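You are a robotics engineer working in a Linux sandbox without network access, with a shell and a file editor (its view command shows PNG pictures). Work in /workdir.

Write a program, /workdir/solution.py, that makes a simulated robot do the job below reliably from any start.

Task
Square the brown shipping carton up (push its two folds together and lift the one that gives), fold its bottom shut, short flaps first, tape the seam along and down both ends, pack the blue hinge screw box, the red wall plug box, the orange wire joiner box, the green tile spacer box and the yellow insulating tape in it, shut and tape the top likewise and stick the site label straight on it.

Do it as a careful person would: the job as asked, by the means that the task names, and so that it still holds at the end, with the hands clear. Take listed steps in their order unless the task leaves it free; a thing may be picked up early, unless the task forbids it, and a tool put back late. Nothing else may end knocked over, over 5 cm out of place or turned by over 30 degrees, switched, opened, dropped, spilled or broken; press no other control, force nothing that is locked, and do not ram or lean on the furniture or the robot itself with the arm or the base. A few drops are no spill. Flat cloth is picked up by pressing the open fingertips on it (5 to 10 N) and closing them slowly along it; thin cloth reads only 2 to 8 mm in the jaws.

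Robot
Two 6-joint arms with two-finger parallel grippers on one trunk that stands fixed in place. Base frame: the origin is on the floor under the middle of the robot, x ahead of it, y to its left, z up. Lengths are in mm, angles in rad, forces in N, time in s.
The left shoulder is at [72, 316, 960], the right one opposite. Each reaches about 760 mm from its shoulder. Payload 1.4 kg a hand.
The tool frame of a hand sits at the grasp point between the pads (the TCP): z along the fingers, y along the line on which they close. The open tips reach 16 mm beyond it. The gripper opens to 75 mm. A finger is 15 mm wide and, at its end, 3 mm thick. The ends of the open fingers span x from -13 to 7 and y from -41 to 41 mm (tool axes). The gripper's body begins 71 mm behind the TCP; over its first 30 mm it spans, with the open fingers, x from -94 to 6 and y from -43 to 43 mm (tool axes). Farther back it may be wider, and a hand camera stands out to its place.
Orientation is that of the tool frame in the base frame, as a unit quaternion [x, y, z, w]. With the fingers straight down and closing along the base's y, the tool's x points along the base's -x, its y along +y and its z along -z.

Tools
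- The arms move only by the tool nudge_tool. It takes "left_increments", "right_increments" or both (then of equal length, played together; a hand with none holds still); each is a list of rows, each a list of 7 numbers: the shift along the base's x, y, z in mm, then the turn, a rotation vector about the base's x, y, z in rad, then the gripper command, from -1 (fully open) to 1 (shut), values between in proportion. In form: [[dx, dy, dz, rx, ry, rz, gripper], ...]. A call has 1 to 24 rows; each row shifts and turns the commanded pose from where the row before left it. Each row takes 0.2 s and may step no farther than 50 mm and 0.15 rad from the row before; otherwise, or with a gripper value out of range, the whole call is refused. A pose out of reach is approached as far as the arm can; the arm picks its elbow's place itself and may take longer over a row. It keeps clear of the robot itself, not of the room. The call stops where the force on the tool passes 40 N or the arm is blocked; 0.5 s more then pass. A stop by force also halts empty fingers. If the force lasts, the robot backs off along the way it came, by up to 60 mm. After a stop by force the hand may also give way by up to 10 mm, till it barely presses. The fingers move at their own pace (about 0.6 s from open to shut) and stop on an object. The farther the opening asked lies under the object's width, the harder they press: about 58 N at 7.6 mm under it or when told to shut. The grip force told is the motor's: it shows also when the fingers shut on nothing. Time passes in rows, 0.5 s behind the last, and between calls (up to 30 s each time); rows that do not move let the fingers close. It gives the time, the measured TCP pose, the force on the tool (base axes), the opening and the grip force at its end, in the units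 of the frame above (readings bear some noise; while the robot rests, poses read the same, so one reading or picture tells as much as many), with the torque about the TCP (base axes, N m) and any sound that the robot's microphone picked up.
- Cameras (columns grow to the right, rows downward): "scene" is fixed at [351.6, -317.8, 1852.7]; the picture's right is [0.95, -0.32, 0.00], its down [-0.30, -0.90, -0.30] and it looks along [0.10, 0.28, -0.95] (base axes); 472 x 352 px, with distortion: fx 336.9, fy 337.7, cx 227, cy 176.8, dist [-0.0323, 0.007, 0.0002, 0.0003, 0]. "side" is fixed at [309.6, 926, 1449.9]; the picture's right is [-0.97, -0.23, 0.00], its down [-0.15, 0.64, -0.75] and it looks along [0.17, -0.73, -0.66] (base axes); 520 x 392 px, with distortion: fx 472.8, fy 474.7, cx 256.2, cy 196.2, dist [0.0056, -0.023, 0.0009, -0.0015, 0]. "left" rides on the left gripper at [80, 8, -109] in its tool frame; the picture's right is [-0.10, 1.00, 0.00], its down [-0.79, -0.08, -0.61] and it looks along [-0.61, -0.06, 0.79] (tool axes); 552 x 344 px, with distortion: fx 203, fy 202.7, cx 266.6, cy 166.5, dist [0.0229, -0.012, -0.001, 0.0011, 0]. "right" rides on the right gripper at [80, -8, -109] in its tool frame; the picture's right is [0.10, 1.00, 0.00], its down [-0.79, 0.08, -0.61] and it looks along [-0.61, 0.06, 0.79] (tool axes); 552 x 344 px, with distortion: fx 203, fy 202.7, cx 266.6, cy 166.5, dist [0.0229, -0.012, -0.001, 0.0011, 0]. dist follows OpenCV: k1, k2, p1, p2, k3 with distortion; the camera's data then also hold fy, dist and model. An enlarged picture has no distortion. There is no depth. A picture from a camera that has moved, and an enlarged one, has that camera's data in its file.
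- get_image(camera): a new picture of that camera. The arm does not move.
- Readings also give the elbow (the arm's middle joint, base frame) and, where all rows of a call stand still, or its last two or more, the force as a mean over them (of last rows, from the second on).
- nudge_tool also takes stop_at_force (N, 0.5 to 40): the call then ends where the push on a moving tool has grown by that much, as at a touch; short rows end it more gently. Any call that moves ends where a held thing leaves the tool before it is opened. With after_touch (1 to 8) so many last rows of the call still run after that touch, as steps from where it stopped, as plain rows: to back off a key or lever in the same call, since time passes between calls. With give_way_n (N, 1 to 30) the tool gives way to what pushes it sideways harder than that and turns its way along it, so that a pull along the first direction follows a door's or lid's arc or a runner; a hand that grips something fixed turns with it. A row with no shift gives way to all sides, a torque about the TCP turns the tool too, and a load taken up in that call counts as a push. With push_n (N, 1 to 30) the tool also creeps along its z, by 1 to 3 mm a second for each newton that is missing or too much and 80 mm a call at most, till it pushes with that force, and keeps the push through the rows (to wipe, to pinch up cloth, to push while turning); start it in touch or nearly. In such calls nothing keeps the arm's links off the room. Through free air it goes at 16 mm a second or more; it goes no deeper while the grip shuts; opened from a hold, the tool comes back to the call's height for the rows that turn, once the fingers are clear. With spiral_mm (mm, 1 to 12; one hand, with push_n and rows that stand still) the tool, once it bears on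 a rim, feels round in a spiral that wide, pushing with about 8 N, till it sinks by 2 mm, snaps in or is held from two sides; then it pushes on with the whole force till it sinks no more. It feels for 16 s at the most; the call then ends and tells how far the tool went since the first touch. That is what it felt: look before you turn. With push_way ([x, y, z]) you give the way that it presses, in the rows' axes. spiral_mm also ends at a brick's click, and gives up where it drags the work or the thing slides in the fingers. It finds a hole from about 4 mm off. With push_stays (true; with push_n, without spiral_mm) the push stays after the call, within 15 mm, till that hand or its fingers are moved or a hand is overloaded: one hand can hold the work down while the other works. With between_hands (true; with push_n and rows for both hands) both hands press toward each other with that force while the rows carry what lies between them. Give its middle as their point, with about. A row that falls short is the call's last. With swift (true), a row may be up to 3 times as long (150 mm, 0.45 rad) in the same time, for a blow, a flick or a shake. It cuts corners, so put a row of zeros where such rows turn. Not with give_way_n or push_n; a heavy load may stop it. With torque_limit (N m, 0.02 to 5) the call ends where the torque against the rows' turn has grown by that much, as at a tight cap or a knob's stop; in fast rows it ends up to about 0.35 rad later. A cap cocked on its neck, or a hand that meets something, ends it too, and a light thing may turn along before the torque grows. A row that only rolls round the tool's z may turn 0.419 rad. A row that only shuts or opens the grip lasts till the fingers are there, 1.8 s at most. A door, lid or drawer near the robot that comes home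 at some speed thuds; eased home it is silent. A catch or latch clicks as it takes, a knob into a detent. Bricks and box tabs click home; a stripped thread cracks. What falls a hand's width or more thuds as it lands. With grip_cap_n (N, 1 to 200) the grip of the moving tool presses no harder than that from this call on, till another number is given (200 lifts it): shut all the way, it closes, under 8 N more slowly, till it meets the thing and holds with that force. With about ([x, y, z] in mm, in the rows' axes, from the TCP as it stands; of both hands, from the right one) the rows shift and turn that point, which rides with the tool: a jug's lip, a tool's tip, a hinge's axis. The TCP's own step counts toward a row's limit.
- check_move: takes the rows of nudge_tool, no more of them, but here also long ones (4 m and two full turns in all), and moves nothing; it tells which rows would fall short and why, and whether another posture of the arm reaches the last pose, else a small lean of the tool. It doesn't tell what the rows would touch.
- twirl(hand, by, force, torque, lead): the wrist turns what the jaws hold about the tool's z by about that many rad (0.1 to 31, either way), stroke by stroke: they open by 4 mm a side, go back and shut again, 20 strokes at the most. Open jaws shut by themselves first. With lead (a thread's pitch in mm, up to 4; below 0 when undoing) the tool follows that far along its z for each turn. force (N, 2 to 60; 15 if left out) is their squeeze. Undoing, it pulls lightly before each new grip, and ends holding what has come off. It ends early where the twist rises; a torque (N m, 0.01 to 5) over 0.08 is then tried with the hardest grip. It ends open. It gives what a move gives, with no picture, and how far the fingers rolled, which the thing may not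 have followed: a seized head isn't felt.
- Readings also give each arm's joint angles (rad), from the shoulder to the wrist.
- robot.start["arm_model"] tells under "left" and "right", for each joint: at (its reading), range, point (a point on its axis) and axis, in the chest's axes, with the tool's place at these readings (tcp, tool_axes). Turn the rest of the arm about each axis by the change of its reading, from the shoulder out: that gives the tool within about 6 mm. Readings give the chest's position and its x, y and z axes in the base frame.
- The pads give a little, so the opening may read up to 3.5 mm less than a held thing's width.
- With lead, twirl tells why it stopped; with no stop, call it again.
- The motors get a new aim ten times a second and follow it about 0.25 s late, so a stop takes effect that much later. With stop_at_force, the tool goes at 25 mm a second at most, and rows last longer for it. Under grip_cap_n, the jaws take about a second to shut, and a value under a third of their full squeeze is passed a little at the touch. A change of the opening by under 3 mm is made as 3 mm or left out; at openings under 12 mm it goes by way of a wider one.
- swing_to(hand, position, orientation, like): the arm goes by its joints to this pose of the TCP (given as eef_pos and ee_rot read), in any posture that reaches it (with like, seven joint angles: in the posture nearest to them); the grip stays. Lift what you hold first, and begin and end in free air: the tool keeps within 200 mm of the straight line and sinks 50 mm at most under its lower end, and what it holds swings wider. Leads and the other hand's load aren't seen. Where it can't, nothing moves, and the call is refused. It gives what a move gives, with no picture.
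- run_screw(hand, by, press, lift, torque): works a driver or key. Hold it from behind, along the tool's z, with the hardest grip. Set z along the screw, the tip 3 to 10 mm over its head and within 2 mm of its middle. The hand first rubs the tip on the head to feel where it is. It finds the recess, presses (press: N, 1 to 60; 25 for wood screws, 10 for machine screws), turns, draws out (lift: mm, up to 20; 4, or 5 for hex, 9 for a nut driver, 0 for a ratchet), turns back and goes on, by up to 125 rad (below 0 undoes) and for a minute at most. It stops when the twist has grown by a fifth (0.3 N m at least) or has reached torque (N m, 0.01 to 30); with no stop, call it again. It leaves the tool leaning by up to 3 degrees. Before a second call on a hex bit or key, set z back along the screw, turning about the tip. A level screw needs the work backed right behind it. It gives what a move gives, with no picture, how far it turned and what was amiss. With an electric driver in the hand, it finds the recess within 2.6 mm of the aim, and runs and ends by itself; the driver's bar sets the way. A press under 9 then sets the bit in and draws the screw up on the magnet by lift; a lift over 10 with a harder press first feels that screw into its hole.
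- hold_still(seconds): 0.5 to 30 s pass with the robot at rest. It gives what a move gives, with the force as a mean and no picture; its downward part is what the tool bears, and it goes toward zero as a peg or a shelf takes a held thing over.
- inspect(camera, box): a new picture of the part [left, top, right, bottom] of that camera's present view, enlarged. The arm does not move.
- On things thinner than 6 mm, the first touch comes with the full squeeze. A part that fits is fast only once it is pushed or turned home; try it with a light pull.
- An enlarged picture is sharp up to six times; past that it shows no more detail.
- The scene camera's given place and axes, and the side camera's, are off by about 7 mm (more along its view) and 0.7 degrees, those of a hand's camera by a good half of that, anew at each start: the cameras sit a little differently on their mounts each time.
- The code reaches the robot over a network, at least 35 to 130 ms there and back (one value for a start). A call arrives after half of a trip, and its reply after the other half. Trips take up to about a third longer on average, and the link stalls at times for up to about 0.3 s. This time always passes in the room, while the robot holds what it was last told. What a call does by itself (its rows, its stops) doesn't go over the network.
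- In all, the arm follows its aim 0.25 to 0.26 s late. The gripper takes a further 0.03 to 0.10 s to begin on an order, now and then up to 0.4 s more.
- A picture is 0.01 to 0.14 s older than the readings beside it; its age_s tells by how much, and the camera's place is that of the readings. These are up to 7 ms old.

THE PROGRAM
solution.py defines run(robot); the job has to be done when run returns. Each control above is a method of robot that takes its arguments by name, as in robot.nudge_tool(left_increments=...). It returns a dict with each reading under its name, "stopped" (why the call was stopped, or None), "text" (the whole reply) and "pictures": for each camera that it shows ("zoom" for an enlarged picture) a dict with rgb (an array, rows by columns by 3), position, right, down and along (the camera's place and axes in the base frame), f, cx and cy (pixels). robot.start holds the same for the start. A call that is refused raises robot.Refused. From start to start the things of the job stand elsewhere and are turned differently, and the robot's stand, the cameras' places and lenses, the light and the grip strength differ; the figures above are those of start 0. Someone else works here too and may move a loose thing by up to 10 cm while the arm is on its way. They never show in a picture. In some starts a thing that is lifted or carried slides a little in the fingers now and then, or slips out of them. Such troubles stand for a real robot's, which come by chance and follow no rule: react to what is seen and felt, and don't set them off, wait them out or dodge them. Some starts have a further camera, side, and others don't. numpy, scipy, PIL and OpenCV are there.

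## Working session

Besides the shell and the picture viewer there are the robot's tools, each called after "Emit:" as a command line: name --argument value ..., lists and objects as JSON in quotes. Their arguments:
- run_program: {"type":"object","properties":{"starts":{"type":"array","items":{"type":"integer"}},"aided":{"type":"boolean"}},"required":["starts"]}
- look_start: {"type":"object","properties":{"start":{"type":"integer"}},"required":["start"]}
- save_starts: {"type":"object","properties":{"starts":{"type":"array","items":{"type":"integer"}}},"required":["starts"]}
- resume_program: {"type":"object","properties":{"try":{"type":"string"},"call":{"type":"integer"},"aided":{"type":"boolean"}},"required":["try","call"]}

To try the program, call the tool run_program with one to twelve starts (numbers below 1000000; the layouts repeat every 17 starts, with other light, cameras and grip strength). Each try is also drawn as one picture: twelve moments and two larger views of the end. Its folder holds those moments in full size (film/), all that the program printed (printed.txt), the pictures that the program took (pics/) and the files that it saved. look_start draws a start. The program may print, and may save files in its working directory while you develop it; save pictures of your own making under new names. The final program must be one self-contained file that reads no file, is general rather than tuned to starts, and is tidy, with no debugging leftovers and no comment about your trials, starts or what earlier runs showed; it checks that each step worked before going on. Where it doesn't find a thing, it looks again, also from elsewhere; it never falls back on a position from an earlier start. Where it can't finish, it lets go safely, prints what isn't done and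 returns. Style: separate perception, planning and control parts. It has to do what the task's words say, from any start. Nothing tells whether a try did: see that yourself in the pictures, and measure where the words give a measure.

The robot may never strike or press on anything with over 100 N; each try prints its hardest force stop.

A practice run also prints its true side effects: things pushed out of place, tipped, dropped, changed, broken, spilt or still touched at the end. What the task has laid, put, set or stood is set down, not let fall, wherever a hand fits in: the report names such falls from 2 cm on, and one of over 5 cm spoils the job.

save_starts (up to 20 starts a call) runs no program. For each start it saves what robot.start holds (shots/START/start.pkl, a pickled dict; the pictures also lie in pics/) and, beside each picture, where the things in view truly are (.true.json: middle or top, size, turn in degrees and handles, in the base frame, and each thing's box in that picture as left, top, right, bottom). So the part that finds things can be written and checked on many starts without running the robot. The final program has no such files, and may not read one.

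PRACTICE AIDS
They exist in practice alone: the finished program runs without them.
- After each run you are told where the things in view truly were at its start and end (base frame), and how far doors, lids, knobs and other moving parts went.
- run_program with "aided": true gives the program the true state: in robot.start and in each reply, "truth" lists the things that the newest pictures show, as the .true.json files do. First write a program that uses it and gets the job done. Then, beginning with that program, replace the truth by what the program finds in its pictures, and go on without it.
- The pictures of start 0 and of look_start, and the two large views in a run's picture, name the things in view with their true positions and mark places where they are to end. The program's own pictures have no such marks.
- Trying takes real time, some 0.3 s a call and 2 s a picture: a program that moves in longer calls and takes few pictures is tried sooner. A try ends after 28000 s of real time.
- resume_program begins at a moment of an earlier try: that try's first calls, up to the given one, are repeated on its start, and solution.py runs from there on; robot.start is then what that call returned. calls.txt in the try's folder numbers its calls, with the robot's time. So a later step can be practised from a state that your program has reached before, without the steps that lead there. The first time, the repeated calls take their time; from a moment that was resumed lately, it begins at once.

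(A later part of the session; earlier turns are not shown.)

```bash
cd /workdir && grep -n "^== \|!!\|INJECT\|GUN\|CARRY\|PUSH\|thud\|stopped\|GAVE\|CHECK\|survey" runs/083_start41/log.txt | sed 's/ | S.*//' | cut -c1-130 | head -40
```

```text
2:== 25 taping the top (resume at 650, t=875)
5:   GUN seen (410 -379 769) -4 r0 true (406 -377 769) yaw -5.0 tilt 0 fresh
37:   INJECTED SLIP
39:   GUN dropped (405 -480 837) yaw 62.0 tilt 27 fresh
51:#752 survey_gun:16 R(477 -301 946) e(3 -3 3) F(1 -0 -1) w75.2
52:#755 survey_gun:16 R(380 -389 963) e(5 -2 0) F(3 -1 1) w75.2
53:   GUN seen (410 -476 829) 62 r0 true (405 -480 837) yaw 62.0 tilt 27 fresh
57:   CARRY (18 0 4) 62.0 roll 0 -> (409 -368 769) -5 0
75:   GUN seen (411 -382 769) -3 r0 true (406 -382 769) yaw -4.0 tilt 0 fresh
78:   !! step failed: injected slip
87:== 25 taping the top (resume at 815, t=1028)
91:   GUN seen (412 -383 769) -3 r0 true (406 -382 769) yaw -4.0 tilt 0 fresh
100:#841 take_gun:8 R(412 -388 836) e(-183 7 -164) F(3 0 -0) w14.4 stopped in row 8 (right hand): the held thing left the tool; th
110:#867 survey_gun:16 R(509 -205 934) e(-2 -1 -0) F(-4 -2 -1) w74.4
111:#870 survey_gun:16 R(405 -372 959) e(2 1 -0) F(2 1 -0) w74.4
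113:   GUN seen (412 -395 769) 0 r0 true (408 -394 769) yaw -1.0 tilt 0 fresh
154:   GUN seen (413 -375 769) -4 r0 true (407 -374 769) yaw -5.0 tilt 0 fresh
163:== 26 sticking the label on (resume at 973, t=1196)
169:#988 stick_label:10 R(313 -513 827) e(5 -4 11) F(0 -0 1) w0.0 stopped in row 1 (right hand): the held thing left the tool; the
189:   GUN seen (414 -374 769) -4 r0 true (407 -374 769) yaw -5.0 tilt 0 fresh
191:== end (resume at 1029)
```

Emit:
run_program --starts '[34,35,37,39,46,47,48,49,50,51,52,53]' --aided true

```text
start 34: the program ran to its end; ended at 1451 s after 1107 calls; force stops 0; side effects: none; picture: runs/084_start34/film.png
truly, at the start (base frame, mm): blue hinge screw box middle [398.0, 312.0, 759.0], turned 68.0 degrees; brown shipping carton inside top [475.0, 100.0, 828.0], turned -90.0 degrees; red wall plug box middle [418.0, 500.0, 760.0], turned -6.0 degrees; orange wire joiner box middle [703.0, 355.0, 758.0], turned -160.0 degrees; green tile spacer box middle [525.0, 311.0, 757.0], turned -90.0 degrees; yellow insulating tape middle [632.0, 482.0, 749.0], turned -110.0 degrees; site label middle [440.0, -415.0, 815.0], turned -90.0 degrees; brown shipping carton back bottom flap middle [426.0, -70.0, 752.0], turned to 0.0 degrees (shut 90.0, open 0.0); brown shipping carton right bottom flap middle [430.0, -105.0, 745.0], turned to -0.0 degrees (shut 90.0, open 0.0); brown shipping carton front bottom flap middle [426.0, 100.0, 742.0], turned to 0.0 degrees (shut 90.0, open 0.0); brown shipping carton left bottom flap middle [430.0, 135.0, 749.0], turned to 0.0 degrees (shut 90.0, open 0.0); brown shipping carton back wall middle [520.0, -70.0, 752.0], turned to 178.0 degrees (shut 90.0, open 0.0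); brown shipping carton right wall middle [520.0, -105.0, 745.0], turned to 2.0 degrees (shut 90.0, open 0.0); brown shipping carton left wall middle [520.0, 135.0, 749.0], turned to 2.0 degrees (shut 90.0, open 0.0); brown shipping carton back top flap middle [614.0, -70.0, 752.0], turned to 0.0 degrees (shut 90.0, open 0.0); brown shipping carton right top flap middle [610.0, -105.0, 745.0], turned to -0.0 degrees (shut 90.0, open 0.0)
truly, at the end (base frame, mm): brown shipping carton middle [521.0, -12.0, 792.0], turned -90.0 degrees; blue hinge screw box middle [477.0, -83.0, 766.0], turned -93.0 degrees; brown shipping carton inside top [434.0, -12.0, 748.0], turned -90.0 degrees; red wall plug box middle [406.0, -78.0, 767.0], turned -91.0 degrees; orange wire joiner box middle [479.0, 13.0, 764.0], turned 85.0 degrees; green tile spacer box middle [404.0, 26.0, 764.0], turned -93.0 degrees; yellow insulating tape middle [445.0, -72.0, 796.0], turned 159.0 degrees; site label middle [388.0, -16.0, 845.0], turned 2.0 degrees; label feeder middle [466.0, -415.0, 777.0], turned -90.0 degrees
truly, parts that move: brown shipping carton back bottom flap turns from 90 (shut) to 0 (open) degrees: 0 at the start, -12.3 to 90.3 on the way, 90 at the end; brown shipping carton right bottom flap turns from 90 (shut) to 0 (open) degrees: -0 at the start, -0.1 to 122.6 on the way, 89.7 at the end; brown shipping carton front bottom flap turns from 90 (shut) to 0 (open) degrees: 0 at the start, -1.5 to 90.3 on the way, 90 at the end; brown shipping carton left bottom flap turns from 90 (shut) to 0 (open) degrees: 0 at the start, 0 to 122.1 on the way, 89.7 at the end; brown shipping carton back wall turns from 90 (shut) to 0 (open) degrees: 178 at the start, 47.4 to 178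 on the way, 90.7 at the end; brown shipping carton right wall turns from 90 (shut) to 0 (open) degrees: 2 at the start, 2 to 132.6 on the way, 89.3 at the end; brown shipping carton left wall turns from 90 (shut) to 0 (open) degrees: 2 at the start, 2 to 89.3 on the way, 89.3 at the end; brown shipping carton back top flap turns from 90 (shut) to 0 (open) degrees: 0 at the start, -1.2 to 90.3 on the way, 90.2 at the end
reached the end, cpu 105

start 35: the program ran to its end; ended at 1911 s after 1704 calls; force stops 0; side effects: none; picture: runs/084_start35/film.png
truly, at the start (base frame, mm): brown shipping carton middle [470.0, 50.0, 742.0], turned -90.0 degrees; blue hinge screw box middle [350.0, 421.0, 759.0], turned -91.0 degrees; brown shipping carton inside top [425.0, 50.0, 828.0], turned -90.0 degrees; red wall plug box middle [390.0, 245.0, 760.0], turned -2.0 degrees; orange wire joiner box middle [492.0, 441.0, 758.0], turned -33.0 degrees; green tile spacer box middle [606.0, 247.0, 757.0], turned 48.0 degrees; yellow insulating tape middle [635.0, 362.0, 749.0], turned -11.0 degrees; site label middle [390.0, -465.0, 815.0], turned -90.0 degrees; brown shipping carton back bottom flap middle [376.0, -120.0, 752.0], turned to 0.0 degrees (shut 90.0, open 0.0); brown shipping carton front bottom flap middle [376.0, 50.0, 742.0], turned to 0.0 degrees (shut 90.0, open 0.0); brown shipping carton left bottom flap middle [380.0, 85.0, 749.0], turned to 0.0 degrees (shut 90.0, open 0.0); brown shipping carton back wall middle [470.0, -120.0, 752.0], turned to 178.0 degrees (shut 90.0, open 0.0); brown shipping carton left wall middle [470.0, 85.0, 749.0], turned to 2.0 degrees (shut 90.0, open 0.0); brown shipping carton back top flap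 middle [564.0, -120.0, 752.0], turned to 0.0 degrees (shut 90.0, open 0.0); brown shipping carton front top flap middle [564.0, 50.0, 742.0], turned to 0.0 degrees (shut 90.0, open 0.0); brown shipping carton left top flap middle [560.0, 85.0, 749.0], turned to 0.0 degrees (shut 90.0, open 0.0)
truly, at the end (base frame, mm): brown shipping carton middle [520.0, -11.0, 792.0], turned -88.0 degrees; blue hinge screw box middle [480.0, -85.0, 766.0], turned 93.0 degrees; brown shipping carton inside top [434.0, -14.0, 748.0], turned -88.0 degrees; red wall plug box middle [405.0, -86.0, 767.0], turned -84.0 degrees; orange wire joiner box middle [478.0, 11.0, 764.0], turned -88.0 degrees; green tile spacer box middle [405.0, 7.0, 763.0], turned -87.0 degrees; yellow insulating tape middle [443.0, -71.0, 796.0], turned -121.0 degrees; site label middle [390.0, -465.0, 815.0], turned -90.0 degrees; label feeder middle [416.0, -465.0, 777.0], turned -90.0 degrees; brown shipping carton right wall middle [438.0, -139.0, 792.0], turned to 88.1 degrees (shut 90.0, open 0.0); brown shipping carton right top flap middle [435.0, -96.0, 839.0], turned to 89.9 degrees (shut 90.0, open 0.0); brown shipping carton back top flap middle [390.0, -21.0, 843.0], turned to 90.1 degrees (shut 90.0, open 0.0); brown shipping carton front top flap middle [477.0, -13.0, 843.0], turned to 90.2 degrees (shut 90.0, open 0.0); brown shipping carton back wall middle [347.0, -22.0, 792.0], turned to 91.9 degrees (shut 90.0, open 0.0); brown shipping carton back bottom flap middle [390.0, -21.0, 742.0], turned to 90.0 degrees (shut 90.0, open 0.0); brown shipping carton front bottom flap middle [477.0, -13.0, 742.0], turned to 90.0 degrees (shut 90.0, open 0.0)
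truly, parts that move: brown shipping carton back bottom flap turns from 90 (shut) to 0 (open) degrees: 0 at the start, -14.4 to 90.3 on the way, 90 at the end; brown shipping carton front bottom flap turns from 90 (shut) to 0 (open) degrees: 0 at the start, -0.8 to 90.3 on the way, 90 at the end; brown shipping carton left bottom flap turns from 90 (shut) to 0 (open) degrees: 0 at the start, 0 to 121.3 on the way, 89.7 at the end; brown shipping carton back wall turns from 90 (shut) to 0 (open) degrees: 178 at the start, 45 to 178 on the way, 91.9 at the end; brown shipping carton left wall turns from 90 (shut) to 0 (open) degrees: 2 at the start, 2 to 89.8 on the way, 88.1 at the end; brown shipping carton back top flap turns from 90 (shut) to 0 (open) degrees: 0 at the start, -3.2 to 90.3 on the way, 90.1 at the end; brown shipping carton front top flap turns from 90 (shut) to 0 (open) degrees: 0 at the start, -9.2 to 90.3 on the way, 90.2 at the end; brown shipping carton left top flap turns from 90 (shut) to 0 (open) degrees: 0 at the start, 0 to 121.2 on the way, 89.9 at the end
solution.py:549: RuntimeWarning: invalid value encountered in cast
  cv2.fillConvexPoly(painted, cv2.convexHull(np.round(16 * (shadow - low)).astype(np.int32)), colour, shift=4)
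gave up at 25 taping the top the tape gun is not to be made out

start 37: the program ran to its end; ended at 1293 s after 1011 calls; force stops 0; side effects: none; picture: runs/084_start37/film.png
truly, at the start (base frame, mm): brown shipping carton middle [405.0, -25.0, 742.0], turned -73.0 degrees; blue hinge screw box middle [632.0, 261.0, 759.0], turned 175.0 degrees; brown shipping carton inside top [362.0, -38.0, 828.0], turned -73.0 degrees; red wall plug box middle [317.0, 290.0, 760.0], turned 79.0 degrees; orange wire joiner box middle [415.0, 285.0, 758.0], turned -32.0 degrees; green tile spacer box middle [428.0, 180.0, 757.0], turned 72.0 degrees; yellow insulating tape middle [676.0, 352.0, 749.0], turned 29.0 degrees; site label middle [512.0, -556.0, 815.0], turned -129.0 degrees; brown shipping carton left bottom flap middle [309.0, -18.0, 749.0], turned to 0.0 degrees (shut 90.0, open 0.0); brown shipping carton front bottom flap middle [315.0, -53.0, 742.0], turned to 0.0 degrees (shut 90.0, open 0.0); brown shipping carton left wall middle [395.0, 9.0, 749.0], turned to 2.0 degrees (shut 90.0, open 0.0); brown shipping carton back bottom flap middle [366.0, -215.0, 752.0], turned to 0.0 degrees (shut 90.0, open 0.0); brown shipping carton back wall middle [455.0, -187.0, 752.0], turned to 178.0 degrees (shut 90.0, open 0.0); brown shipping carton right bottom flap middle [380.0, -247.0, 745.0], turned to -0.0 degrees (shut 90.0, open 0.0); brown shipping carton left top flap middle [481.0, 35.0, 749.0], turned to 0.0 degrees (shut 90.0, open 0.0); brown shipping carton front top flap middle [495.0, 3.0, 742.0], turned to 0.0 degrees (shut 90.0, open 0.0)
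truly, at the end (base frame, mm): brown shipping carton middle [515.0, -12.0, 792.0], turned -88.0 degrees; blue hinge screw box middle [476.0, -79.0, 766.0], turned 90.0 degrees; brown shipping carton inside top [429.0, -14.0, 748.0], turned -88.0 degrees; red wall plug box middle [402.0, -81.0, 767.0], turned -88.0 degrees; orange wire joiner box middle [474.0, 11.0, 764.0], turned -91.0 degrees; green tile spacer box middle [395.0, 12.0, 764.0], turned -90.0 degrees; yellow insulating tape middle [441.0, -75.0, 796.0], turned -48.0 degrees; site label middle [389.0, -18.0, 845.0], turned 2.0 degrees; label feeder middle [532.0, -572.0, 777.0], turned -129.0 degrees; red tape gun middle [541.0, -390.0, 769.0], turned 11.0 degrees
truly, parts that move: brown shipping carton left bottom flap turns from 90 (shut) to 0 (open) degrees: 0 at the start, -0.1 to 122 on the way, 89.7 at the end; brown shipping carton front bottom flap turns from 90 (shut) to 0 (open) degrees: 0 at the start, -1.6 to 90.3 on the way, 90 at the end; brown shipping carton left wall turns from 90 (shut) to 0 (open) degrees: 2 at the start, 2 to 90.2 on the way, 88.8 at the end; brown shipping carton back bottom flap turns from 90 (shut) to 0 (open) degrees: 0 at the start, -13.7 to 90.3 on the way, 90 at the end; brown shipping carton back wall turns from 90 (shut) to 0 (open) degrees: 178 at the start, 45 to 178 on the way, 91.2 at the end; brown shipping carton right bottom flap turns from 90 (shut) to 0 (open) degrees: -0 at the start, -0 to 122 on the way, 89.7 at the end; brown shipping carton left top flap turns from 90 (shut) to 0 (open) degrees: 0 at the start, 0 to 121.9 on the way, 89.9 at the end; brown shipping carton front top flap turns from 90 (shut) to 0 (open) degrees: 0 at the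 start, -10.1 to 90.3 on the way, 90.1 at the end
reached the end, cpu 94

start 39: the program ran to its end; ended at 1851 s after 1706 calls; force stops 0; side effects: none; picture: runs/084_start39/film.png
truly, at the start (base frame, mm): brown shipping carton middle [370.0, 0.0, 742.0], turned -90.0 degrees; blue hinge screw box middle [293.0, 357.0, 759.0], turned 36.0 degrees; brown shipping carton inside top [325.0, 0.0, 828.0], turned -90.0 degrees; red wall plug box middle [255.0, 186.0, 760.0], turned 117.0 degrees; orange wire joiner box middle [459.0, 380.0, 758.0], turned -22.0 degrees; green tile spacer box middle [366.0, 179.0, 757.0], turned -135.0 degrees; yellow insulating tape middle [540.0, 229.0, 749.0], turned -3.0 degrees; site label middle [290.0, -515.0, 815.0], turned -90.0 degrees; brown shipping carton front bottom flap middle [276.0, 0.0, 742.0], turned to 0.0 degrees (shut 90.0, open 0.0); brown shipping carton left bottom flap middle [280.0, 35.0, 749.0], turned to 0.0 degrees (shut 90.0, open 0.0); brown shipping carton left wall middle [370.0, 35.0, 749.0], turned to 2.0 degrees (shut 90.0, open 0.0); brown shipping carton back bottom flap middle [276.0, -170.0, 752.0], turned to 0.0 degrees (shut 90.0, open 0.0); brown shipping carton back wall middle [370.0, -170.0, 752.0], turned to 178.0 degrees (shut 90.0, open 0.0); brown shipping carton right bottom flap middle [280.0, -205.0, 745.0], turned to -0.0 degrees (shut 90.0, open 0.0); brown shipping carton left top flap middle [460.0, 35.0, 749.0], turned to 0.0 degrees (shut 90.0, open 0.0); brown shipping carton front top flap middle [464.0, 0.0, 742.0], turned to 0.0 degrees (shut 90.0, open 0.0)
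truly, at the end (base frame, mm): brown shipping carton middle [517.0, -10.0, 792.0], turned -89.0 degrees; blue hinge screw box middle [477.0, -80.0, 766.0], turned -91.0 degrees; brown shipping carton inside top [430.0, -11.0, 748.0], turned -89.0 degrees; red wall plug box middle [401.0, -75.0, 767.0], turned 82.0 degrees; orange wire joiner box middle [473.0, 11.0, 764.0], turned -89.0 degrees; green tile spacer box middle [396.0, 25.0, 764.0], turned 92.0 degrees; yellow insulating tape middle [440.0, -76.0, 796.0], turned -25.0 degrees; site label middle [290.0, -515.0, 815.0], turned -90.0 degrees; label feeder middle [316.0, -515.0, 777.0], turned -90.0 degrees; red tape gun middle [752.0, -649.0, 767.0], turned 51.0 degrees
truly, parts that move: brown shipping carton front bottom flap turns from 90 (shut) to 0 (open) degrees: 0 at the start, -1.6 to 90.3 on the way, 90 at the end; brown shipping carton left bottom flap turns from 90 (shut) to 0 (open) degrees: 0 at the start, -0.5 to 121.4 on the way, 89.7 at the end; brown shipping carton left wall turns from 90 (shut) to 0 (open) degrees: 2 at the start, 2 to 89.9 on the way, 88.5 at the end; brown shipping carton back bottom flap turns from 90 (shut) to 0 (open) degrees: 0 at the start, -12.7 to 90.3 on the way, 90 at the end; brown shipping carton back wall turns from 90 (shut) to 0 (open) degrees: 178 at the start, 45 to 178 on the way, 91.5 at the end; brown shipping carton right bottom flap turns from 90 (shut) to 0 (open) degrees: -0 at the start, -0 to 119.5 on the way, 89.7 at the end; brown shipping carton left top flap turns from 90 (shut) to 0 (open) degrees: 0 at the start, 0 to 121.2 on the way, 90 at the end; brown shipping carton front top flap turns from 90 (shut) to 0 (open) degrees: 0 at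 the start, -9.8 to 90.3 on the way, 90.3 at the end
gave up at 25 taping the top there is no way to move the tape gun from where it lies

start 46: the program ran to its end; ended at 1792 s after 1699 calls; force stops 0; side effects: px gun on the floor; picture: runs/084_start46/film.png
truly, at the start (base frame, mm): brown shipping carton middle [377.0, 121.0, 742.0], turned -75.0 degrees; blue hinge screw box middle [359.0, 471.0, 759.0], turned 131.0 degrees; brown shipping carton inside top [334.0, 110.0, 828.0], turned -75.0 degrees; red wall plug box middle [513.0, 355.0, 760.0], turned -79.0 degrees; orange wire joiner box middle [508.0, 530.0, 758.0], turned 128.0 degrees; green tile spacer box middle [638.0, 459.0, 757.0], turned -112.0 degrees; yellow insulating tape middle [354.0, 373.0, 749.0], turned 176.0 degrees; site label middle [490.0, -396.0, 815.0], turned -81.0 degrees; label feeder middle [515.0, -392.0, 777.0], turned -81.0 degrees; brown shipping carton right bottom flap middle [342.0, -100.0, 745.0], turned to -0.0 degrees (shut 90.0, open 0.0); brown shipping carton back bottom flap middle [329.0, -67.0, 752.0], turned to 0.0 degrees (shut 90.0, open 0.0); brown shipping carton right wall middle [429.0, -78.0, 745.0], turned to 2.0 degrees (shut 90.0, open 0.0); red tape gun middle [582.0, -208.0, 769.0], turned -5.0 degrees; brown shipping carton back wall middle [420.0, -44.0, 752.0], turned to 178.0 degrees (shut 90.0, open 0.0); brown shipping carton back top flap middle [511.0, -20.0, 752.0], turned to 0.0 degrees (shut 90.0, open 0.0)
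truly, at the end (base frame, mm): brown shipping carton middle [515.0, -10.0, 792.0], turned -90.0 degrees; blue hinge screw box middle [475.0, -76.0, 766.0], turned 88.0 degrees; brown shipping carton inside top [429.0, -10.0, 748.0], turned -90.0 degrees; red wall plug box middle [401.0, -75.0, 767.0], turned -90.0 degrees; orange wire joiner box middle [474.0, 20.0, 765.0], turned -97.0 degrees; green tile spacer box middle [396.0, 23.0, 764.0], turned 87.0 degrees; yellow insulating tape middle [440.0, -71.0, 796.0], turned 158.0 degrees; site label middle [490.0, -396.0, 815.0], turned -81.0 degrees; label feeder middle [515.0, -392.0, 777.0], turned -81.0 degrees; brown shipping carton right wall middle [429.0, -133.0, 792.0], turned to 89.5 degrees (shut 90.0, open 0.0); brown shipping carton right top flap middle [429.0, -90.0, 839.0], turned to 90.0 degrees (shut 90.0, open 0.0)
truly, parts that move: brown shipping carton right bottom flap turns from 90 (shut) to 0 (open) degrees: -0 at the start, -0 to 122.1 on the way, 89.7 at the end; brown shipping carton back bottom flap turns from 90 (shut) to 0 (open) degrees: 0 at the start, -13.7 to 90.3 on the way, 90 at the end; brown shipping carton right wall turns from 90 (shut) to 0 (open) degrees: 2 at the start, 2 to 135 on the way, 89.5 at the end; brown shipping carton back wall turns from 90 (shut) to 0 (open) degrees: 178 at the start, 45 to 178 on the way, 90.5 at the end; brown shipping carton back top flap turns from 90 (shut) to 0 (open) degrees: 0 at the start, -1 to 90.3 on the way, 89.9 at the end; brown shipping carton left top flap turns from 90 (shut) to 0 (open) degrees: 0 at the start, 0 to 121.6 on the way, 90 at the end; brown shipping carton left wall turns from 90 (shut) to 0 (open) degrees: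 2 at the start, 2 to 89.5 on the way, 89.5 at the end; brown shipping carton front top flap turns from 90 (shut) to 0 (open) degrees: 0 at the start, -9.1 to 90.3 on the way, 90.3 at the end
gave up at 25 taping the top the tape gun is not to be found

start 47: the program ran to its end; ended at 1084 s after 1034 calls; force stops 0; side effects: none; picture: runs/084_start47/film.png
truly, at the start (base frame, mm): brown shipping carton middle [370.0, 0.0, 742.0], turned -90.0 degrees; blue hinge screw box middle [246.0, 322.0, 759.0], turned -175.0 degrees; brown shipping carton inside top [325.0, 0.0, 828.0], turned -90.0 degrees; red wall plug box middle [274.0, 216.0, 760.0], turned -159.0 degrees; orange wire joiner box middle [346.0, 375.0, 758.0], turned 93.0 degrees; green tile spacer box middle [393.0, 260.0, 757.0], turned -102.0 degrees; yellow insulating tape middle [517.0, 308.0, 749.0], turned -164.0 degrees; site label middle [290.0, -515.0, 815.0], turned -90.0 degrees; brown shipping carton front bottom flap middle [276.0, 0.0, 742.0], turned to 0.0 degrees (shut 90.0, open 0.0); brown shipping carton left bottom flap middle [280.0, 35.0, 749.0], turned to 0.0 degrees (shut 90.0, open 0.0); brown shipping carton left wall middle [370.0, 35.0, 749.0], turned to 2.0 degrees (shut 90.0, open 0.0); brown shipping carton back bottom flap middle [276.0, -170.0, 752.0], turned to 0.0 degrees (shut 90.0, open 0.0); brown shipping carton back wall middle [370.0, -170.0, 752.0], turned to 178.0 degrees (shut 90.0, open 0.0); brown shipping carton left top flap middle [460.0, 35.0, 749.0], turned to 0.0 degrees (shut 90.0, open 0.0); brown shipping carton front top flap middle [464.0, 0.0, 742.0], turned to 0.0 degrees (shut 90.0, open 0.0); brown shipping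 carton back top flap middle [464.0, -170.0, 752.0], turned to 0.0 degrees (shut 90.0, open 0.0)
truly, at the end (base frame, mm): brown shipping carton middle [355.0, -13.0, 876.0], turned -91.0 degrees; blue hinge screw box middle [246.0, 322.0, 759.0], turned -175.0 degrees; brown shipping carton inside top [442.0, -13.0, 921.0], turned -91.0 degrees; red wall plug box middle [274.0, 216.0, 760.0], turned -159.0 degrees; orange wire joiner box middle [346.0, 375.0, 758.0], turned 93.0 degrees; green tile spacer box middle [393.0, 260.0, 757.0], turned -102.0 degrees; yellow insulating tape middle [517.0, 308.0, 749.0], turned -164.0 degrees; site label middle [290.0, -515.0, 815.0], turned -90.0 degrees; red tape gun middle [392.0, -329.0, 789.0], turned 5.0 degrees; brown shipping carton right wall middle [441.0, -138.0, 876.0], turned to 87.8 degrees (shut 90.0, open 0.0); label feeder middle [316.0, -515.0, 777.0], turned -90.0 degrees; brown shipping carton right bottom flap middle [443.0, -95.0, 923.0], turned to 90.0 degrees (shut 90.0, open 0.0); brown shipping carton right top flap middle [441.0, -138.0, 787.0], turned to 0.0 degrees (shut 90.0, open 0.0); brown shipping carton front bottom flap middle [398.0, -13.0, 927.0], turned to 90.2 degrees (shut 90.0, open 0.0); brown shipping carton back bottom flap middle [485.0, -20.0, 927.0], turned to 90.3 degrees (shut 90.0, open 0.0); brown shipping carton back wall middle [529.0, -20.0, 876.0], turned to 92.2 degrees (shut 90.0, open 0.0)
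truly, parts that move: brown shipping carton front bottom flap turns from 90 (shut) to 0 (open) degrees: 0 at the start, -2 to 90.3 on the way, 90.2 at the end; brown shipping carton left bottom flap turns from 90 (shut) to 0 (open) degrees: 0 at the start, 0 to 122.5 on the way, 90 at the end; brown shipping carton left wall turns from 90 (shut) to 0 (open) degrees: 2 at the start, 2 to 89.8 on the way, 87.8 at the end; brown shipping carton back bottom flap turns from 90 (shut) to 0 (open) degrees: 0 at the start, -13.3 to 90.3 on the way, 90.3 at the end; brown shipping carton back wall turns from 90 (shut) to 0 (open) degrees: 178 at the start, 45 to 178 on the way, 92.2 at the end; brown shipping carton left top flap turns from 90 (shut) to 0 (open) degrees: 0 at the start, 0 to 0 on the way, 0 at the end; brown shipping carton front top flap turns from 90 (shut) to 0 (open) degrees: 0 at the start, 0 to 3.4 on the way, 0.3 at the end; brown shipping carton back top flap turns from 90 (shut) to 0 (open) degrees: 0 at the start, -1.4 to 1.2 on the way, 1.2 at the end
gave up at 10 taping the bottom the tape gun's handle is not between the fingers

start 48: the program ran to its end; ended at 1193 s after 929 calls; force stops 0; side effects: none; picture: runs/084_start48/film.png
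truly, at the start (base frame, mm): brown shipping carton middle [393.0, -15.0, 742.0], turned -82.0 degrees; blue hinge screw box middle [431.0, 293.0, 759.0], turned 123.0 degrees; brown shipping carton inside top [349.0, -21.0, 828.0], turned -82.0 degrees; red wall plug box middle [434.0, 170.0, 760.0], turned -9.0 degrees; orange wire joiner box middle [330.0, 293.0, 758.0], turned 76.0 degrees; green tile spacer box middle [567.0, 261.0, 757.0], turned -98.0 degrees; yellow insulating tape middle [699.0, 267.0, 749.0], turned 84.0 degrees; site label middle [354.0, -528.0, 815.0], turned -120.0 degrees; brown shipping carton front bottom flap middle [300.0, -28.0, 742.0], turned to 0.0 degrees (shut 90.0, open 0.0); brown shipping carton left bottom flap middle [299.0, 7.0, 749.0], turned to 0.0 degrees (shut 90.0, open 0.0); brown shipping carton back bottom flap middle [324.0, -196.0, 752.0], turned to 0.0 degrees (shut 90.0, open 0.0); brown shipping carton left wall middle [388.0, 20.0, 749.0], turned to 2.0 degrees (shut 90.0, open 0.0); brown shipping carton back wall middle [417.0, -183.0, 752.0], turned to 178.0 degrees (shut 90.0, open 0.0); brown shipping carton right bottom flap middle [332.0, -230.0, 745.0], turned to -0.0 degrees (shut 90.0, open 0.0); brown shipping carton right wall middle [421.0, -218.0, 745.0], turned to 2.0 degrees (shut 90.0, open 0.0); brown shipping carton front top flap middle [486.0, -2.0, 742.0], turned to 0.0 degrees (shut 90.0, open 0.0)
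truly, at the end (base frame, mm): brown shipping carton middle [530.0, -8.0, 792.0], turned -92.0 degrees; blue hinge screw box middle [489.0, -81.0, 766.0], turned 88.0 degrees; brown shipping carton inside top [443.0, -5.0, 748.0], turned -92.0 degrees; red wall plug box middle [411.0, -77.0, 767.0], turned -91.0 degrees; orange wire joiner box middle [495.0, 15.0, 764.0], turned 91.0 degrees; green tile spacer box middle [413.0, 21.0, 764.0], turned -91.0 degrees; yellow insulating tape middle [449.0, -74.0, 796.0], turned 15.0 degrees; site label middle [400.0, -17.0, 845.0], turned 0.0 degrees; label feeder middle [376.0, -541.0, 777.0], turned -119.0 degrees; red tape gun middle [451.0, -366.0, 769.0], turned -1.0 degrees
truly, parts that move: brown shipping carton front bottom flap turns from 90 (shut) to 0 (open) degrees: 0 at the start, -3.4 to 90.3 on the way, 90 at the end; brown shipping carton left bottom flap turns from 90 (shut) to 0 (open) degrees: 0 at the start, 0 to 118.5 on the way, 89.7 at the end; brown shipping carton back bottom flap turns from 90 (shut) to 0 (open) degrees: 0 at the start, -14.2 to 90.3 on the way, 90 at the end; brown shipping carton left wall turns from 90 (shut) to 0 (open) degrees: 2 at the start, 2 to 89.5 on the way, 87.8 at the end; brown shipping carton back wall turns from 90 (shut) to 0 (open) degrees: 178 at the start, 45 to 178 on the way, 92.2 at the end; brown shipping carton right bottom flap turns from 90 (shut) to 0 (open) degrees: -0 at the start, -0 to 119.7 on the way, 89.7 at the end; brown shipping carton right wall turns from 90 (shut) to 0 (open) degrees: 2 at the start, 2 to 135 on the way, 87.8 at the end; brown shipping carton front top flap turns from 90 (shut) to 0 (open) degrees: 0 at the start,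 -10 to 90.3 on the way, 90.2 at the end
reached the end, cpu 88

start 49: the program ran to its end; ended at 1634 s after 1582 calls; force stops 0; side effects: px gun on the floor; picture: runs/084_start49/film.png
truly, at the start (base frame, mm): brown shipping carton middle [404.0, -20.0, 742.0], turned -103.0 degrees; blue hinge screw box middle [299.0, 359.0, 759.0], turned 53.0 degrees; brown shipping carton inside top [361.0, -10.0, 828.0], turned -103.0 degrees; red wall plug box middle [407.0, 364.0, 760.0], turned -74.0 degrees; orange wire joiner box middle [536.0, 200.0, 758.0], turned 97.0 degrees; green tile spacer box middle [339.0, 230.0, 757.0], turned 58.0 degrees; yellow insulating tape middle [555.0, 367.0, 749.0], turned -28.0 degrees; site label middle [403.0, -553.0, 815.0], turned -109.0 degrees; brown shipping carton left bottom flap middle [324.0, 34.0, 749.0], turned to 0.0 degrees (shut 90.0, open 0.0); label feeder middle [428.0, -561.0, 777.0], turned -109.0 degrees; brown shipping carton left wall middle [412.0, 14.0, 749.0], turned to 2.0 degrees (shut 90.0, open 0.0); brown shipping carton front bottom flap middle [313.0, 1.0, 742.0], turned to 0.0 degrees (shut 90.0, open 0.0); brown shipping carton right wall middle [360.0, -220.0, 745.0], turned to 2.0 degrees (shut 90.0, open 0.0); brown shipping carton right bottom flap middle [272.0, -200.0, 745.0], turned to -0.0 degrees (shut 90.0, open 0.0); brown shipping carton left top flap middle [500.0, -5.0, 749.0], turned to 0.0 degrees (shut 90.0, open 0.0); brown shipping carton right top flap middle [447.0, -240.0, 745.0], turned to -0.0 degrees (shut 90.0, open 0.0)
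truly, at the end (base frame, mm): brown shipping carton middle [513.0, -21.0, 792.0], turned -89.0 degrees; blue hinge screw box middle [472.0, -83.0, 766.0], turned -89.0 degrees; brown shipping carton inside top [426.0, -22.0, 748.0], turned -89.0 degrees; red wall plug box middle [398.0, -91.0, 767.0], turned -89.0 degrees; yellow insulating tape middle [436.0, -77.0, 796.0], turned -45.0 degrees; site label middle [403.0, -553.0, 815.0], turned -109.0 degrees; label feeder middle [428.0, -561.0, 777.0], turned -109.0 degrees; brown shipping carton right wall middle [427.0, -147.0, 792.0], turned to 88.0 degrees (shut 90.0, open 0.0); brown shipping carton right top flap middle [425.0, -104.0, 839.0], turned to 89.9 degrees (shut 90.0, open 0.0); brown shipping carton back top flap middle [382.0, -28.0, 843.0], turned to 90.0 degrees (shut 90.0, open 0.0); brown shipping carton front top flap middle [469.0, -22.0, 843.0], turned to 90.2 degrees (shut 90.0, open 0.0)
truly, parts that move: brown shipping carton left bottom flap turns from 90 (shut) to 0 (open) degrees: 0 at the start, -0.3 to 120.9 on the way, 89.7 at the end; brown shipping carton left wall turns from 90 (shut) to 0 (open) degrees: 2 at the start, 2 to 90.2 on the way, 88 at the end; brown shipping carton front bottom flap turns from 90 (shut) to 0 (open) degrees: 0 at the start, -1.7 to 90.3 on the way, 90 at the end; brown shipping carton right wall turns from 90 (shut) to 0 (open) degrees: 2 at the start, 2 to 135 on the way, 88 at the end; brown shipping carton right bottom flap turns from 90 (shut) to 0 (open) degrees: -0 at the start, -0 to 122.5 on the way, 89.7 at the end; brown shipping carton left top flap turns from 90 (shut) to 0 (open) degrees: 0 at the start, 0 to 123.4 on the way, 89.9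 at the end; brown shipping carton right top flap turns from 90 (shut) to 0 (open) degrees: -0 at the start, -1.4 to 111.5 on the way, 89.9 at the end; brown shipping carton back wall turns from 90 (shut) to 0 (open) degrees: 178 at the start, 45 to 178 on the way, 92 at the end
gave up at 25 taping the top the tape gun is not to be found

start 50: the program ran to its end; ended at 1378 s after 1059 calls; force stops 0; side effects: none; picture: runs/084_start50/film.png
truly, at the start (base frame, mm): brown shipping carton middle [520.0, 50.0, 742.0], turned -90.0 degrees; blue hinge screw box middle [462.0, 410.0, 759.0], turned 132.0 degrees; brown shipping carton inside top [475.0, 50.0, 828.0], turned -90.0 degrees; red wall plug box middle [440.0, 245.0, 760.0], turned -2.0 degrees; orange wire joiner box middle [567.0, 318.0, 758.0], turned 176.0 degrees; green tile spacer box middle [672.0, 232.0, 757.0], turned 41.0 degrees; yellow insulating tape middle [634.0, 423.0, 749.0], turned -103.0 degrees; site label middle [440.0, -465.0, 815.0], turned -90.0 degrees; brown shipping carton back bottom flap middle [426.0, -120.0, 752.0], turned to 0.0 degrees (shut 90.0, open 0.0); brown shipping carton right bottom flap middle [430.0, -155.0, 745.0], turned to -0.0 degrees (shut 90.0, open 0.0); brown shipping carton front bottom flap middle [426.0, 50.0, 742.0], turned to 0.0 degrees (shut 90.0, open 0.0); brown shipping carton back wall middle [520.0, -120.0, 752.0], turned to 178.0 degrees (shut 90.0, open 0.0); brown shipping carton left bottom flap middle [430.0, 85.0, 749.0], turned to 0.0 degrees (shut 90.0, open 0.0); brown shipping carton left wall middle [520.0, 85.0, 749.0], turned to 2.0 degrees (shut 90.0, open 0.0); brown shipping carton back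 top flap middle [614.0, -120.0, 752.0], turned to 0.0 degrees (shut 90.0, open 0.0); brown shipping carton front top flap middle [614.0, 50.0, 742.0], turned to 0.0 degrees (shut 90.0, open 0.0)
truly, at the end (base frame, mm): brown shipping carton middle [520.0, -10.0, 792.0], turned -92.0 degrees; blue hinge screw box middle [475.0, -79.0, 766.0], turned 87.0 degrees; brown shipping carton inside top [434.0, -7.0, 748.0], turned -92.0 degrees; red wall plug box middle [401.0, -75.0, 767.0], turned -89.0 degrees; orange wire joiner box middle [477.0, 15.0, 764.0], turned 90.0 degrees; green tile spacer box middle [404.0, 18.0, 764.0], turned -93.0 degrees; yellow insulating tape middle [442.0, -75.0, 796.0], turned -174.0 degrees; site label middle [391.0, -5.0, 845.0], turned 0.0 degrees; label feeder middle [466.0, -465.0, 777.0], turned -90.0 degrees
truly, parts that move: brown shipping carton back bottom flap turns from 90 (shut) to 0 (open) degrees: 0 at the start, -13.1 to 90.3 on the way, 90 at the end; brown shipping carton right bottom flap turns from 90 (shut) to 0 (open) degrees: -0 at the start, -0 to 119.7 on the way, 89.7 at the end; brown shipping carton front bottom flap turns from 90 (shut) to 0 (open) degrees: 0 at the start, -2.1 to 90.3 on the way, 90 at the end; brown shipping carton back wall turns from 90 (shut) to 0 (open) degrees: 178 at the start, 45 to 178 on the way, 92.3 at the end; brown shipping carton left bottom flap turns from 90 (shut) to 0 (open) degrees: 0 at the start, -0.3 to 114 on the way, 89.7 at the end; brown shipping carton left wall turns from 90 (shut) to 0 (open) degrees: 2 at the start, 2 to 89.2 on the way, 87.7 at the end; brown shipping carton back top flap turns from 90 (shut) to 0 (open) degrees: 0 at the start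, -1.6 to 90.3 on the way, 90.2 at the end; brown shipping carton front top flap turns from 90 (shut) to 0 (open) degrees: 0 at the start, -9.1 to 90.3 on the way, 90.1 at the end
reached the end, cpu 118

start 51: the program ran to its end; ended at 1160 s after 840 calls; force stops 0; side effects: none; picture: runs/084_start51/film.png
truly, at the start (base frame, mm): brown shipping carton middle [520.0, 100.0, 742.0], turned -90.0 degrees; blue hinge screw box middle [398.0, 312.0, 759.0], turned 68.0 degrees; brown shipping carton inside top [475.0, 100.0, 828.0], turned -90.0 degrees; red wall plug box middle [418.0, 500.0, 760.0], turned -6.0 degrees; orange wire joiner box middle [703.0, 355.0, 758.0], turned -160.0 degrees; green tile spacer box middle [525.0, 311.0, 757.0], turned -90.0 degrees; yellow insulating tape middle [632.0, 482.0, 749.0], turned -110.0 degrees; site label middle [440.0, -415.0, 815.0], turned -90.0 degrees; brown shipping carton back bottom flap middle [426.0, -70.0, 752.0], turned to 0.0 degrees (shut 90.0, open 0.0); brown shipping carton right bottom flap middle [430.0, -105.0, 745.0], turned to -0.0 degrees (shut 90.0, open 0.0); brown shipping carton front bottom flap middle [426.0, 100.0, 742.0], turned to 0.0 degrees (shut 90.0, open 0.0); brown shipping carton left bottom flap middle [430.0, 135.0, 749.0], turned to 0.0 degrees (shut 90.0, open 0.0); brown shipping carton back wall middle [520.0, -70.0, 752.0], turned to 178.0 degrees (shut 90.0, open 0.0); brown shipping carton right wall middle [520.0, -105.0, 745.0], turned to 2.0 degrees (shut 90.0, open 0.0); brown shipping carton left wall middle [520.0, 135.0, 749.0], turned to 2.0 degrees (shut 90.0, open 0.0); brown shipping carton back top flap middle [614.0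, -70.0, 752.0], turned to 0.0 degrees (shut 90.0, open 0.0)
truly, at the end (base frame, mm): brown shipping carton middle [533.0, -12.0, 792.0], turned -86.0 degrees; brown shipping carton inside top [447.0, -18.0, 748.0], turned -86.0 degrees; red wall plug box middle [425.0, -84.0, 767.0], turned -87.0 degrees; orange wire joiner box middle [491.0, 11.0, 764.0], turned 92.0 degrees; green tile spacer box middle [412.0, 12.0, 764.0], turned -87.0 degrees; yellow insulating tape middle [462.0, -82.0, 796.0], turned 172.0 degrees; site label middle [408.0, -20.0, 845.0], turned 4.0 degrees; label feeder middle [466.0, -415.0, 777.0], turned -90.0 degrees
truly, parts that move: brown shipping carton back bottom flap turns from 90 (shut) to 0 (open) degrees: 0 at the start, -12.1 to 90.3 on the way, 90 at the end; brown shipping carton right bottom flap turns from 90 (shut) to 0 (open) degrees: -0 at the start, -0 to 120.2 on the way, 89.7 at the end; brown shipping carton front bottom flap turns from 90 (shut) to 0 (open) degrees: 0 at the start, -0.2 to 90.3 on the way, 90 at the end; brown shipping carton left bottom flap turns from 90 (shut) to 0 (open) degrees: 0 at the start, -0.1 to 122 on the way, 89.7 at the end; brown shipping carton back wall turns from 90 (shut) to 0 (open) degrees: 178 at the start, 45 to 178 on the way, 90.5 at the end; brown shipping carton right wall turns from 90 (shut) to 0 (open) degrees: 2 at the start, 2 to 135 on the way, 89.5 at the end; brown shipping carton left wall turns from 90 (shut) to 0 (open) degrees: 2 at the start, 2 to 89.5 on the way, 89.5 at the end; brown shipping carton back top flap turns from 90 (shut) to 0 (open) degrees: 0 at the start, -2.4 to 90.3 on the way, 90.2 at the end
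reached the end, cpu 86

start 52: the program ran to its end; ended at 925 s after 695 calls; force stops 0; side effects: none; picture: runs/084_start52/film.png
truly, at the start (base frame, mm): brown shipping carton middle [470.0, 50.0, 742.0], turned -90.0 degrees; blue hinge screw box middle [350.0, 421.0, 759.0], turned -91.0 degrees; brown shipping carton inside top [425.0, 50.0, 828.0], turned -90.0 degrees; red wall plug box middle [390.0, 245.0, 760.0], turned -2.0 degrees; orange wire joiner box middle [492.0, 441.0, 758.0], turned -33.0 degrees; green tile spacer box middle [606.0, 247.0, 757.0], turned 48.0 degrees; yellow insulating tape middle [635.0, 362.0, 749.0], turned -11.0 degrees; site label middle [390.0, -465.0, 815.0], turned -90.0 degrees; brown shipping carton back bottom flap middle [376.0, -120.0, 752.0], turned to 0.0 degrees (shut 90.0, open 0.0); brown shipping carton front bottom flap middle [376.0, 50.0, 742.0], turned to 0.0 degrees (shut 90.0, open 0.0); brown shipping carton left bottom flap middle [380.0, 85.0, 749.0], turned to 0.0 degrees (shut 90.0, open 0.0); brown shipping carton back wall middle [470.0, -120.0, 752.0], turned to 178.0 degrees (shut 90.0, open 0.0); brown shipping carton left wall middle [470.0, 85.0, 749.0], turned to 2.0 degrees (shut 90.0, open 0.0); brown shipping carton back top flap middle [564.0, -120.0, 752.0], turned to 0.0 degrees (shut 90.0, open 0.0); brown shipping carton front top flap middle [564.0, 50.0, 742.0], turned to 0.0 degrees (shut 90.0, open 0.0); brown shipping carton left top flap middle [560.0, 85.0, 749.0], turned to 0.0 degrees (shut 90.0, open 0.0)
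truly, at the end (base frame, mm): brown shipping carton middle [355.0, -14.0, 876.0], turned -90.0 degrees; blue hinge screw box middle [350.0, 421.0, 759.0], turned -91.0 degrees; brown shipping carton inside top [442.0, -14.0, 921.0], turned -90.0 degrees; red wall plug box middle [390.0, 247.0, 760.0], turned 0.0 degrees; orange wire joiner box middle [492.0, 441.0, 758.0], turned -33.0 degrees; green tile spacer box middle [607.0, 259.0, 757.0], turned 47.0 degrees; yellow insulating tape middle [635.0, 362.0, 749.0], turned -11.0 degrees; site label middle [390.0, -465.0, 815.0], turned -90.0 degrees; brown shipping carton left wall middle [442.0, 105.0, 876.0], turned to 88.2 degrees (shut 90.0, open 0.0); brown shipping carton left bottom flap middle [441.0, 62.0, 923.0], turned to 90.0 degrees (shut 90.0, open 0.0); brown shipping carton left top flap middle [442.0, 104.0, 787.0], turned to 1.3 degrees (shut 90.0, open 0.0); brown shipping carton back bottom flap middle [486.0, -19.0, 927.0], turned to 90.3 degrees (shut 90.0, open 0.0); brown shipping carton front bottom flap middle [398.0, -14.0, 927.0], turned to 90.2 degrees (shut 90.0, open 0.0); brown shipping carton back wall middle [529.0, -19.0, 876.0], turned to 91.8 degrees (shut 90.0, open 0.0); brown shipping carton back top flap middle [529.0, -19.0, 783.0], turned to 0.1 degrees (shut 90.0, open 0.0); brown shipping carton front top flap middle [356.0, -14.0, 783.0], turned to 1.8 degrees (shut 90.0, open 0.0)
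truly, parts that move: brown shipping carton back bottom flap turns from 90 (shut) to 0 (open) degrees: 0 at the start, -12.7 to 90.3 on the way, 90.3 at the end; brown shipping carton front bottom flap turns from 90 (shut) to 0 (open) degrees: 0 at the start, -1.5 to 90.3 on the way, 90.2 at the end; brown shipping carton left bottom flap turns from 90 (shut) to 0 (open) degrees: 0 at the start, -0.2 to 119.8 on the way, 90 at the end; brown shipping carton back wall turns from 90 (shut) to 0 (open) degrees: 178 at the start, 45 to 178 on the way, 91.8 at the end; brown shipping carton left wall turns from 90 (shut) to 0 (open) degrees: 2 at the start, 2 to 89.6 on the way, 88.2 at the end; brown shipping carton back top flap turns from 90 (shut) to 0 (open) degrees: 0 at the start, -1.4 to 1.4 on the way, 0.1 at the end; brown shipping carton front top flap turns from 90 (shut) to 0 (open) degrees: 0 at the start, 0 to 2.8 on the way, 1.8 at the end; brown shipping carton left top flap turns from 90 (shut) to 0 (open) degrees: 0 at the start, 0 to 1.3 on the way, 1.3 at the end
gave up at 10 taping the bottom taping the bottom did not work

start 53: the program ran to its end; ended at 1285 s after 1018 calls; force stops 0; side effects: none; picture: runs/084_start53/film.png
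truly, at the start (base frame, mm): blue hinge screw box middle [431.0, 344.0, 759.0], turned 139.0 degrees; brown shipping carton inside top [421.0, 15.0, 828.0], turned -100.0 degrees; red wall plug box middle [298.0, 207.0, 760.0], turned 111.0 degrees; orange wire joiner box middle [410.0, 226.0, 758.0], turned 11.0 degrees; green tile spacer box middle [541.0, 203.0, 757.0], turned -175.0 degrees; yellow insulating tape middle [597.0, 290.0, 749.0], turned 1.0 degrees; site label middle [363.0, -529.0, 815.0], turned -84.0 degrees; brown shipping carton back bottom flap middle [343.0, -143.0, 752.0], turned to 0.0 degrees (shut 90.0, open 0.0); brown shipping carton back wall middle [435.0, -160.0, 752.0], turned to 178.0 degrees (shut 90.0, open 0.0); brown shipping carton left bottom flap middle [383.0, 58.0, 749.0], turned to 0.0 degrees (shut 90.0, open 0.0); brown shipping carton front bottom flap middle [373.0, 24.0, 742.0], turned to 0.0 degrees (shut 90.0, open 0.0); brown shipping carton left wall middle [471.0, 42.0, 749.0], turned to 2.0 degrees (shut 90.0, open 0.0); brown shipping carton back top flap middle [527.0, -177.0, 752.0], turned to 0.0 degrees (shut 90.0, open 0.0); brown shipping carton left top flap middle [560.0, 26.0, 749.0], turned to 0.0 degrees (shut 90.0, open 0.0); red tape gun middle [428.0, -359.0, 769.0], turned -7.0 degrees; brown shipping carton front top flap middle [557.0, -9.0, 742.0], turned to 0.0 degrees (shut 90.0, open 0.0)
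truly, at the end (base frame, mm): brown shipping carton middle [519.0, -9.0, 792.0], turned -89.0 degrees; blue hinge screw box middle [481.0, -76.0, 766.0], turned 91.0 degrees; brown shipping carton inside top [433.0, -11.0, 748.0], turned -89.0 degrees; red wall plug box middle [404.0, -77.0, 767.0], turned 92.0 degrees; orange wire joiner box middle [478.0, 17.0, 764.0], turned -97.0 degrees; green tile spacer box middle [401.0, 17.0, 764.0], turned 91.0 degrees; yellow insulating tape middle [442.0, -72.0, 796.0], turned -132.0 degrees; site label middle [389.0, -9.0, 845.0], turned 1.0 degrees; label feeder middle [389.0, -526.0, 777.0], turned -84.0 degrees; red tape gun middle [433.0, -365.0, 769.0], turned -6.0 degrees
truly, parts that move: brown shipping carton back bottom flap turns from 90 (shut) to 0 (open) degrees: 0 at the start, -13.6 to 90.3 on the way, 90 at the end; brown shipping carton back wall turns from 90 (shut) to 0 (open) degrees: 178 at the start, 45 to 178 on the way, 91.3 at the end; brown shipping carton left bottom flap turns from 90 (shut) to 0 (open) degrees: 0 at the start, 0 to 119.2 on the way, 89.7 at the end; brown shipping carton front bottom flap turns from 90 (shut) to 0 (open) degrees: 0 at the start, -2 to 90.3 on the way, 90 at the end; brown shipping carton left wall turns from 90 (shut) to 0 (open) degrees: 2 at the start, 2 to 90.2 on the way, 88.7 at the end; brown shipping carton back top flap turns from 90 (shut) to 0 (open) degrees: 0 at the start, -1.5 to 90.3 on the way, 90 at the end; brown shipping carton left top flap turns from 90 (shut) to 0 (open) degrees: 0 at the start, 0 to 114 on the way, 89.8 at the end; brown shipping carton front top flap turns from 90 (shut) to 0 (open) degrees: 0 at the start, -10.2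 to 90.3 on the way, 90 at the end
reached the end, cpu 87
```

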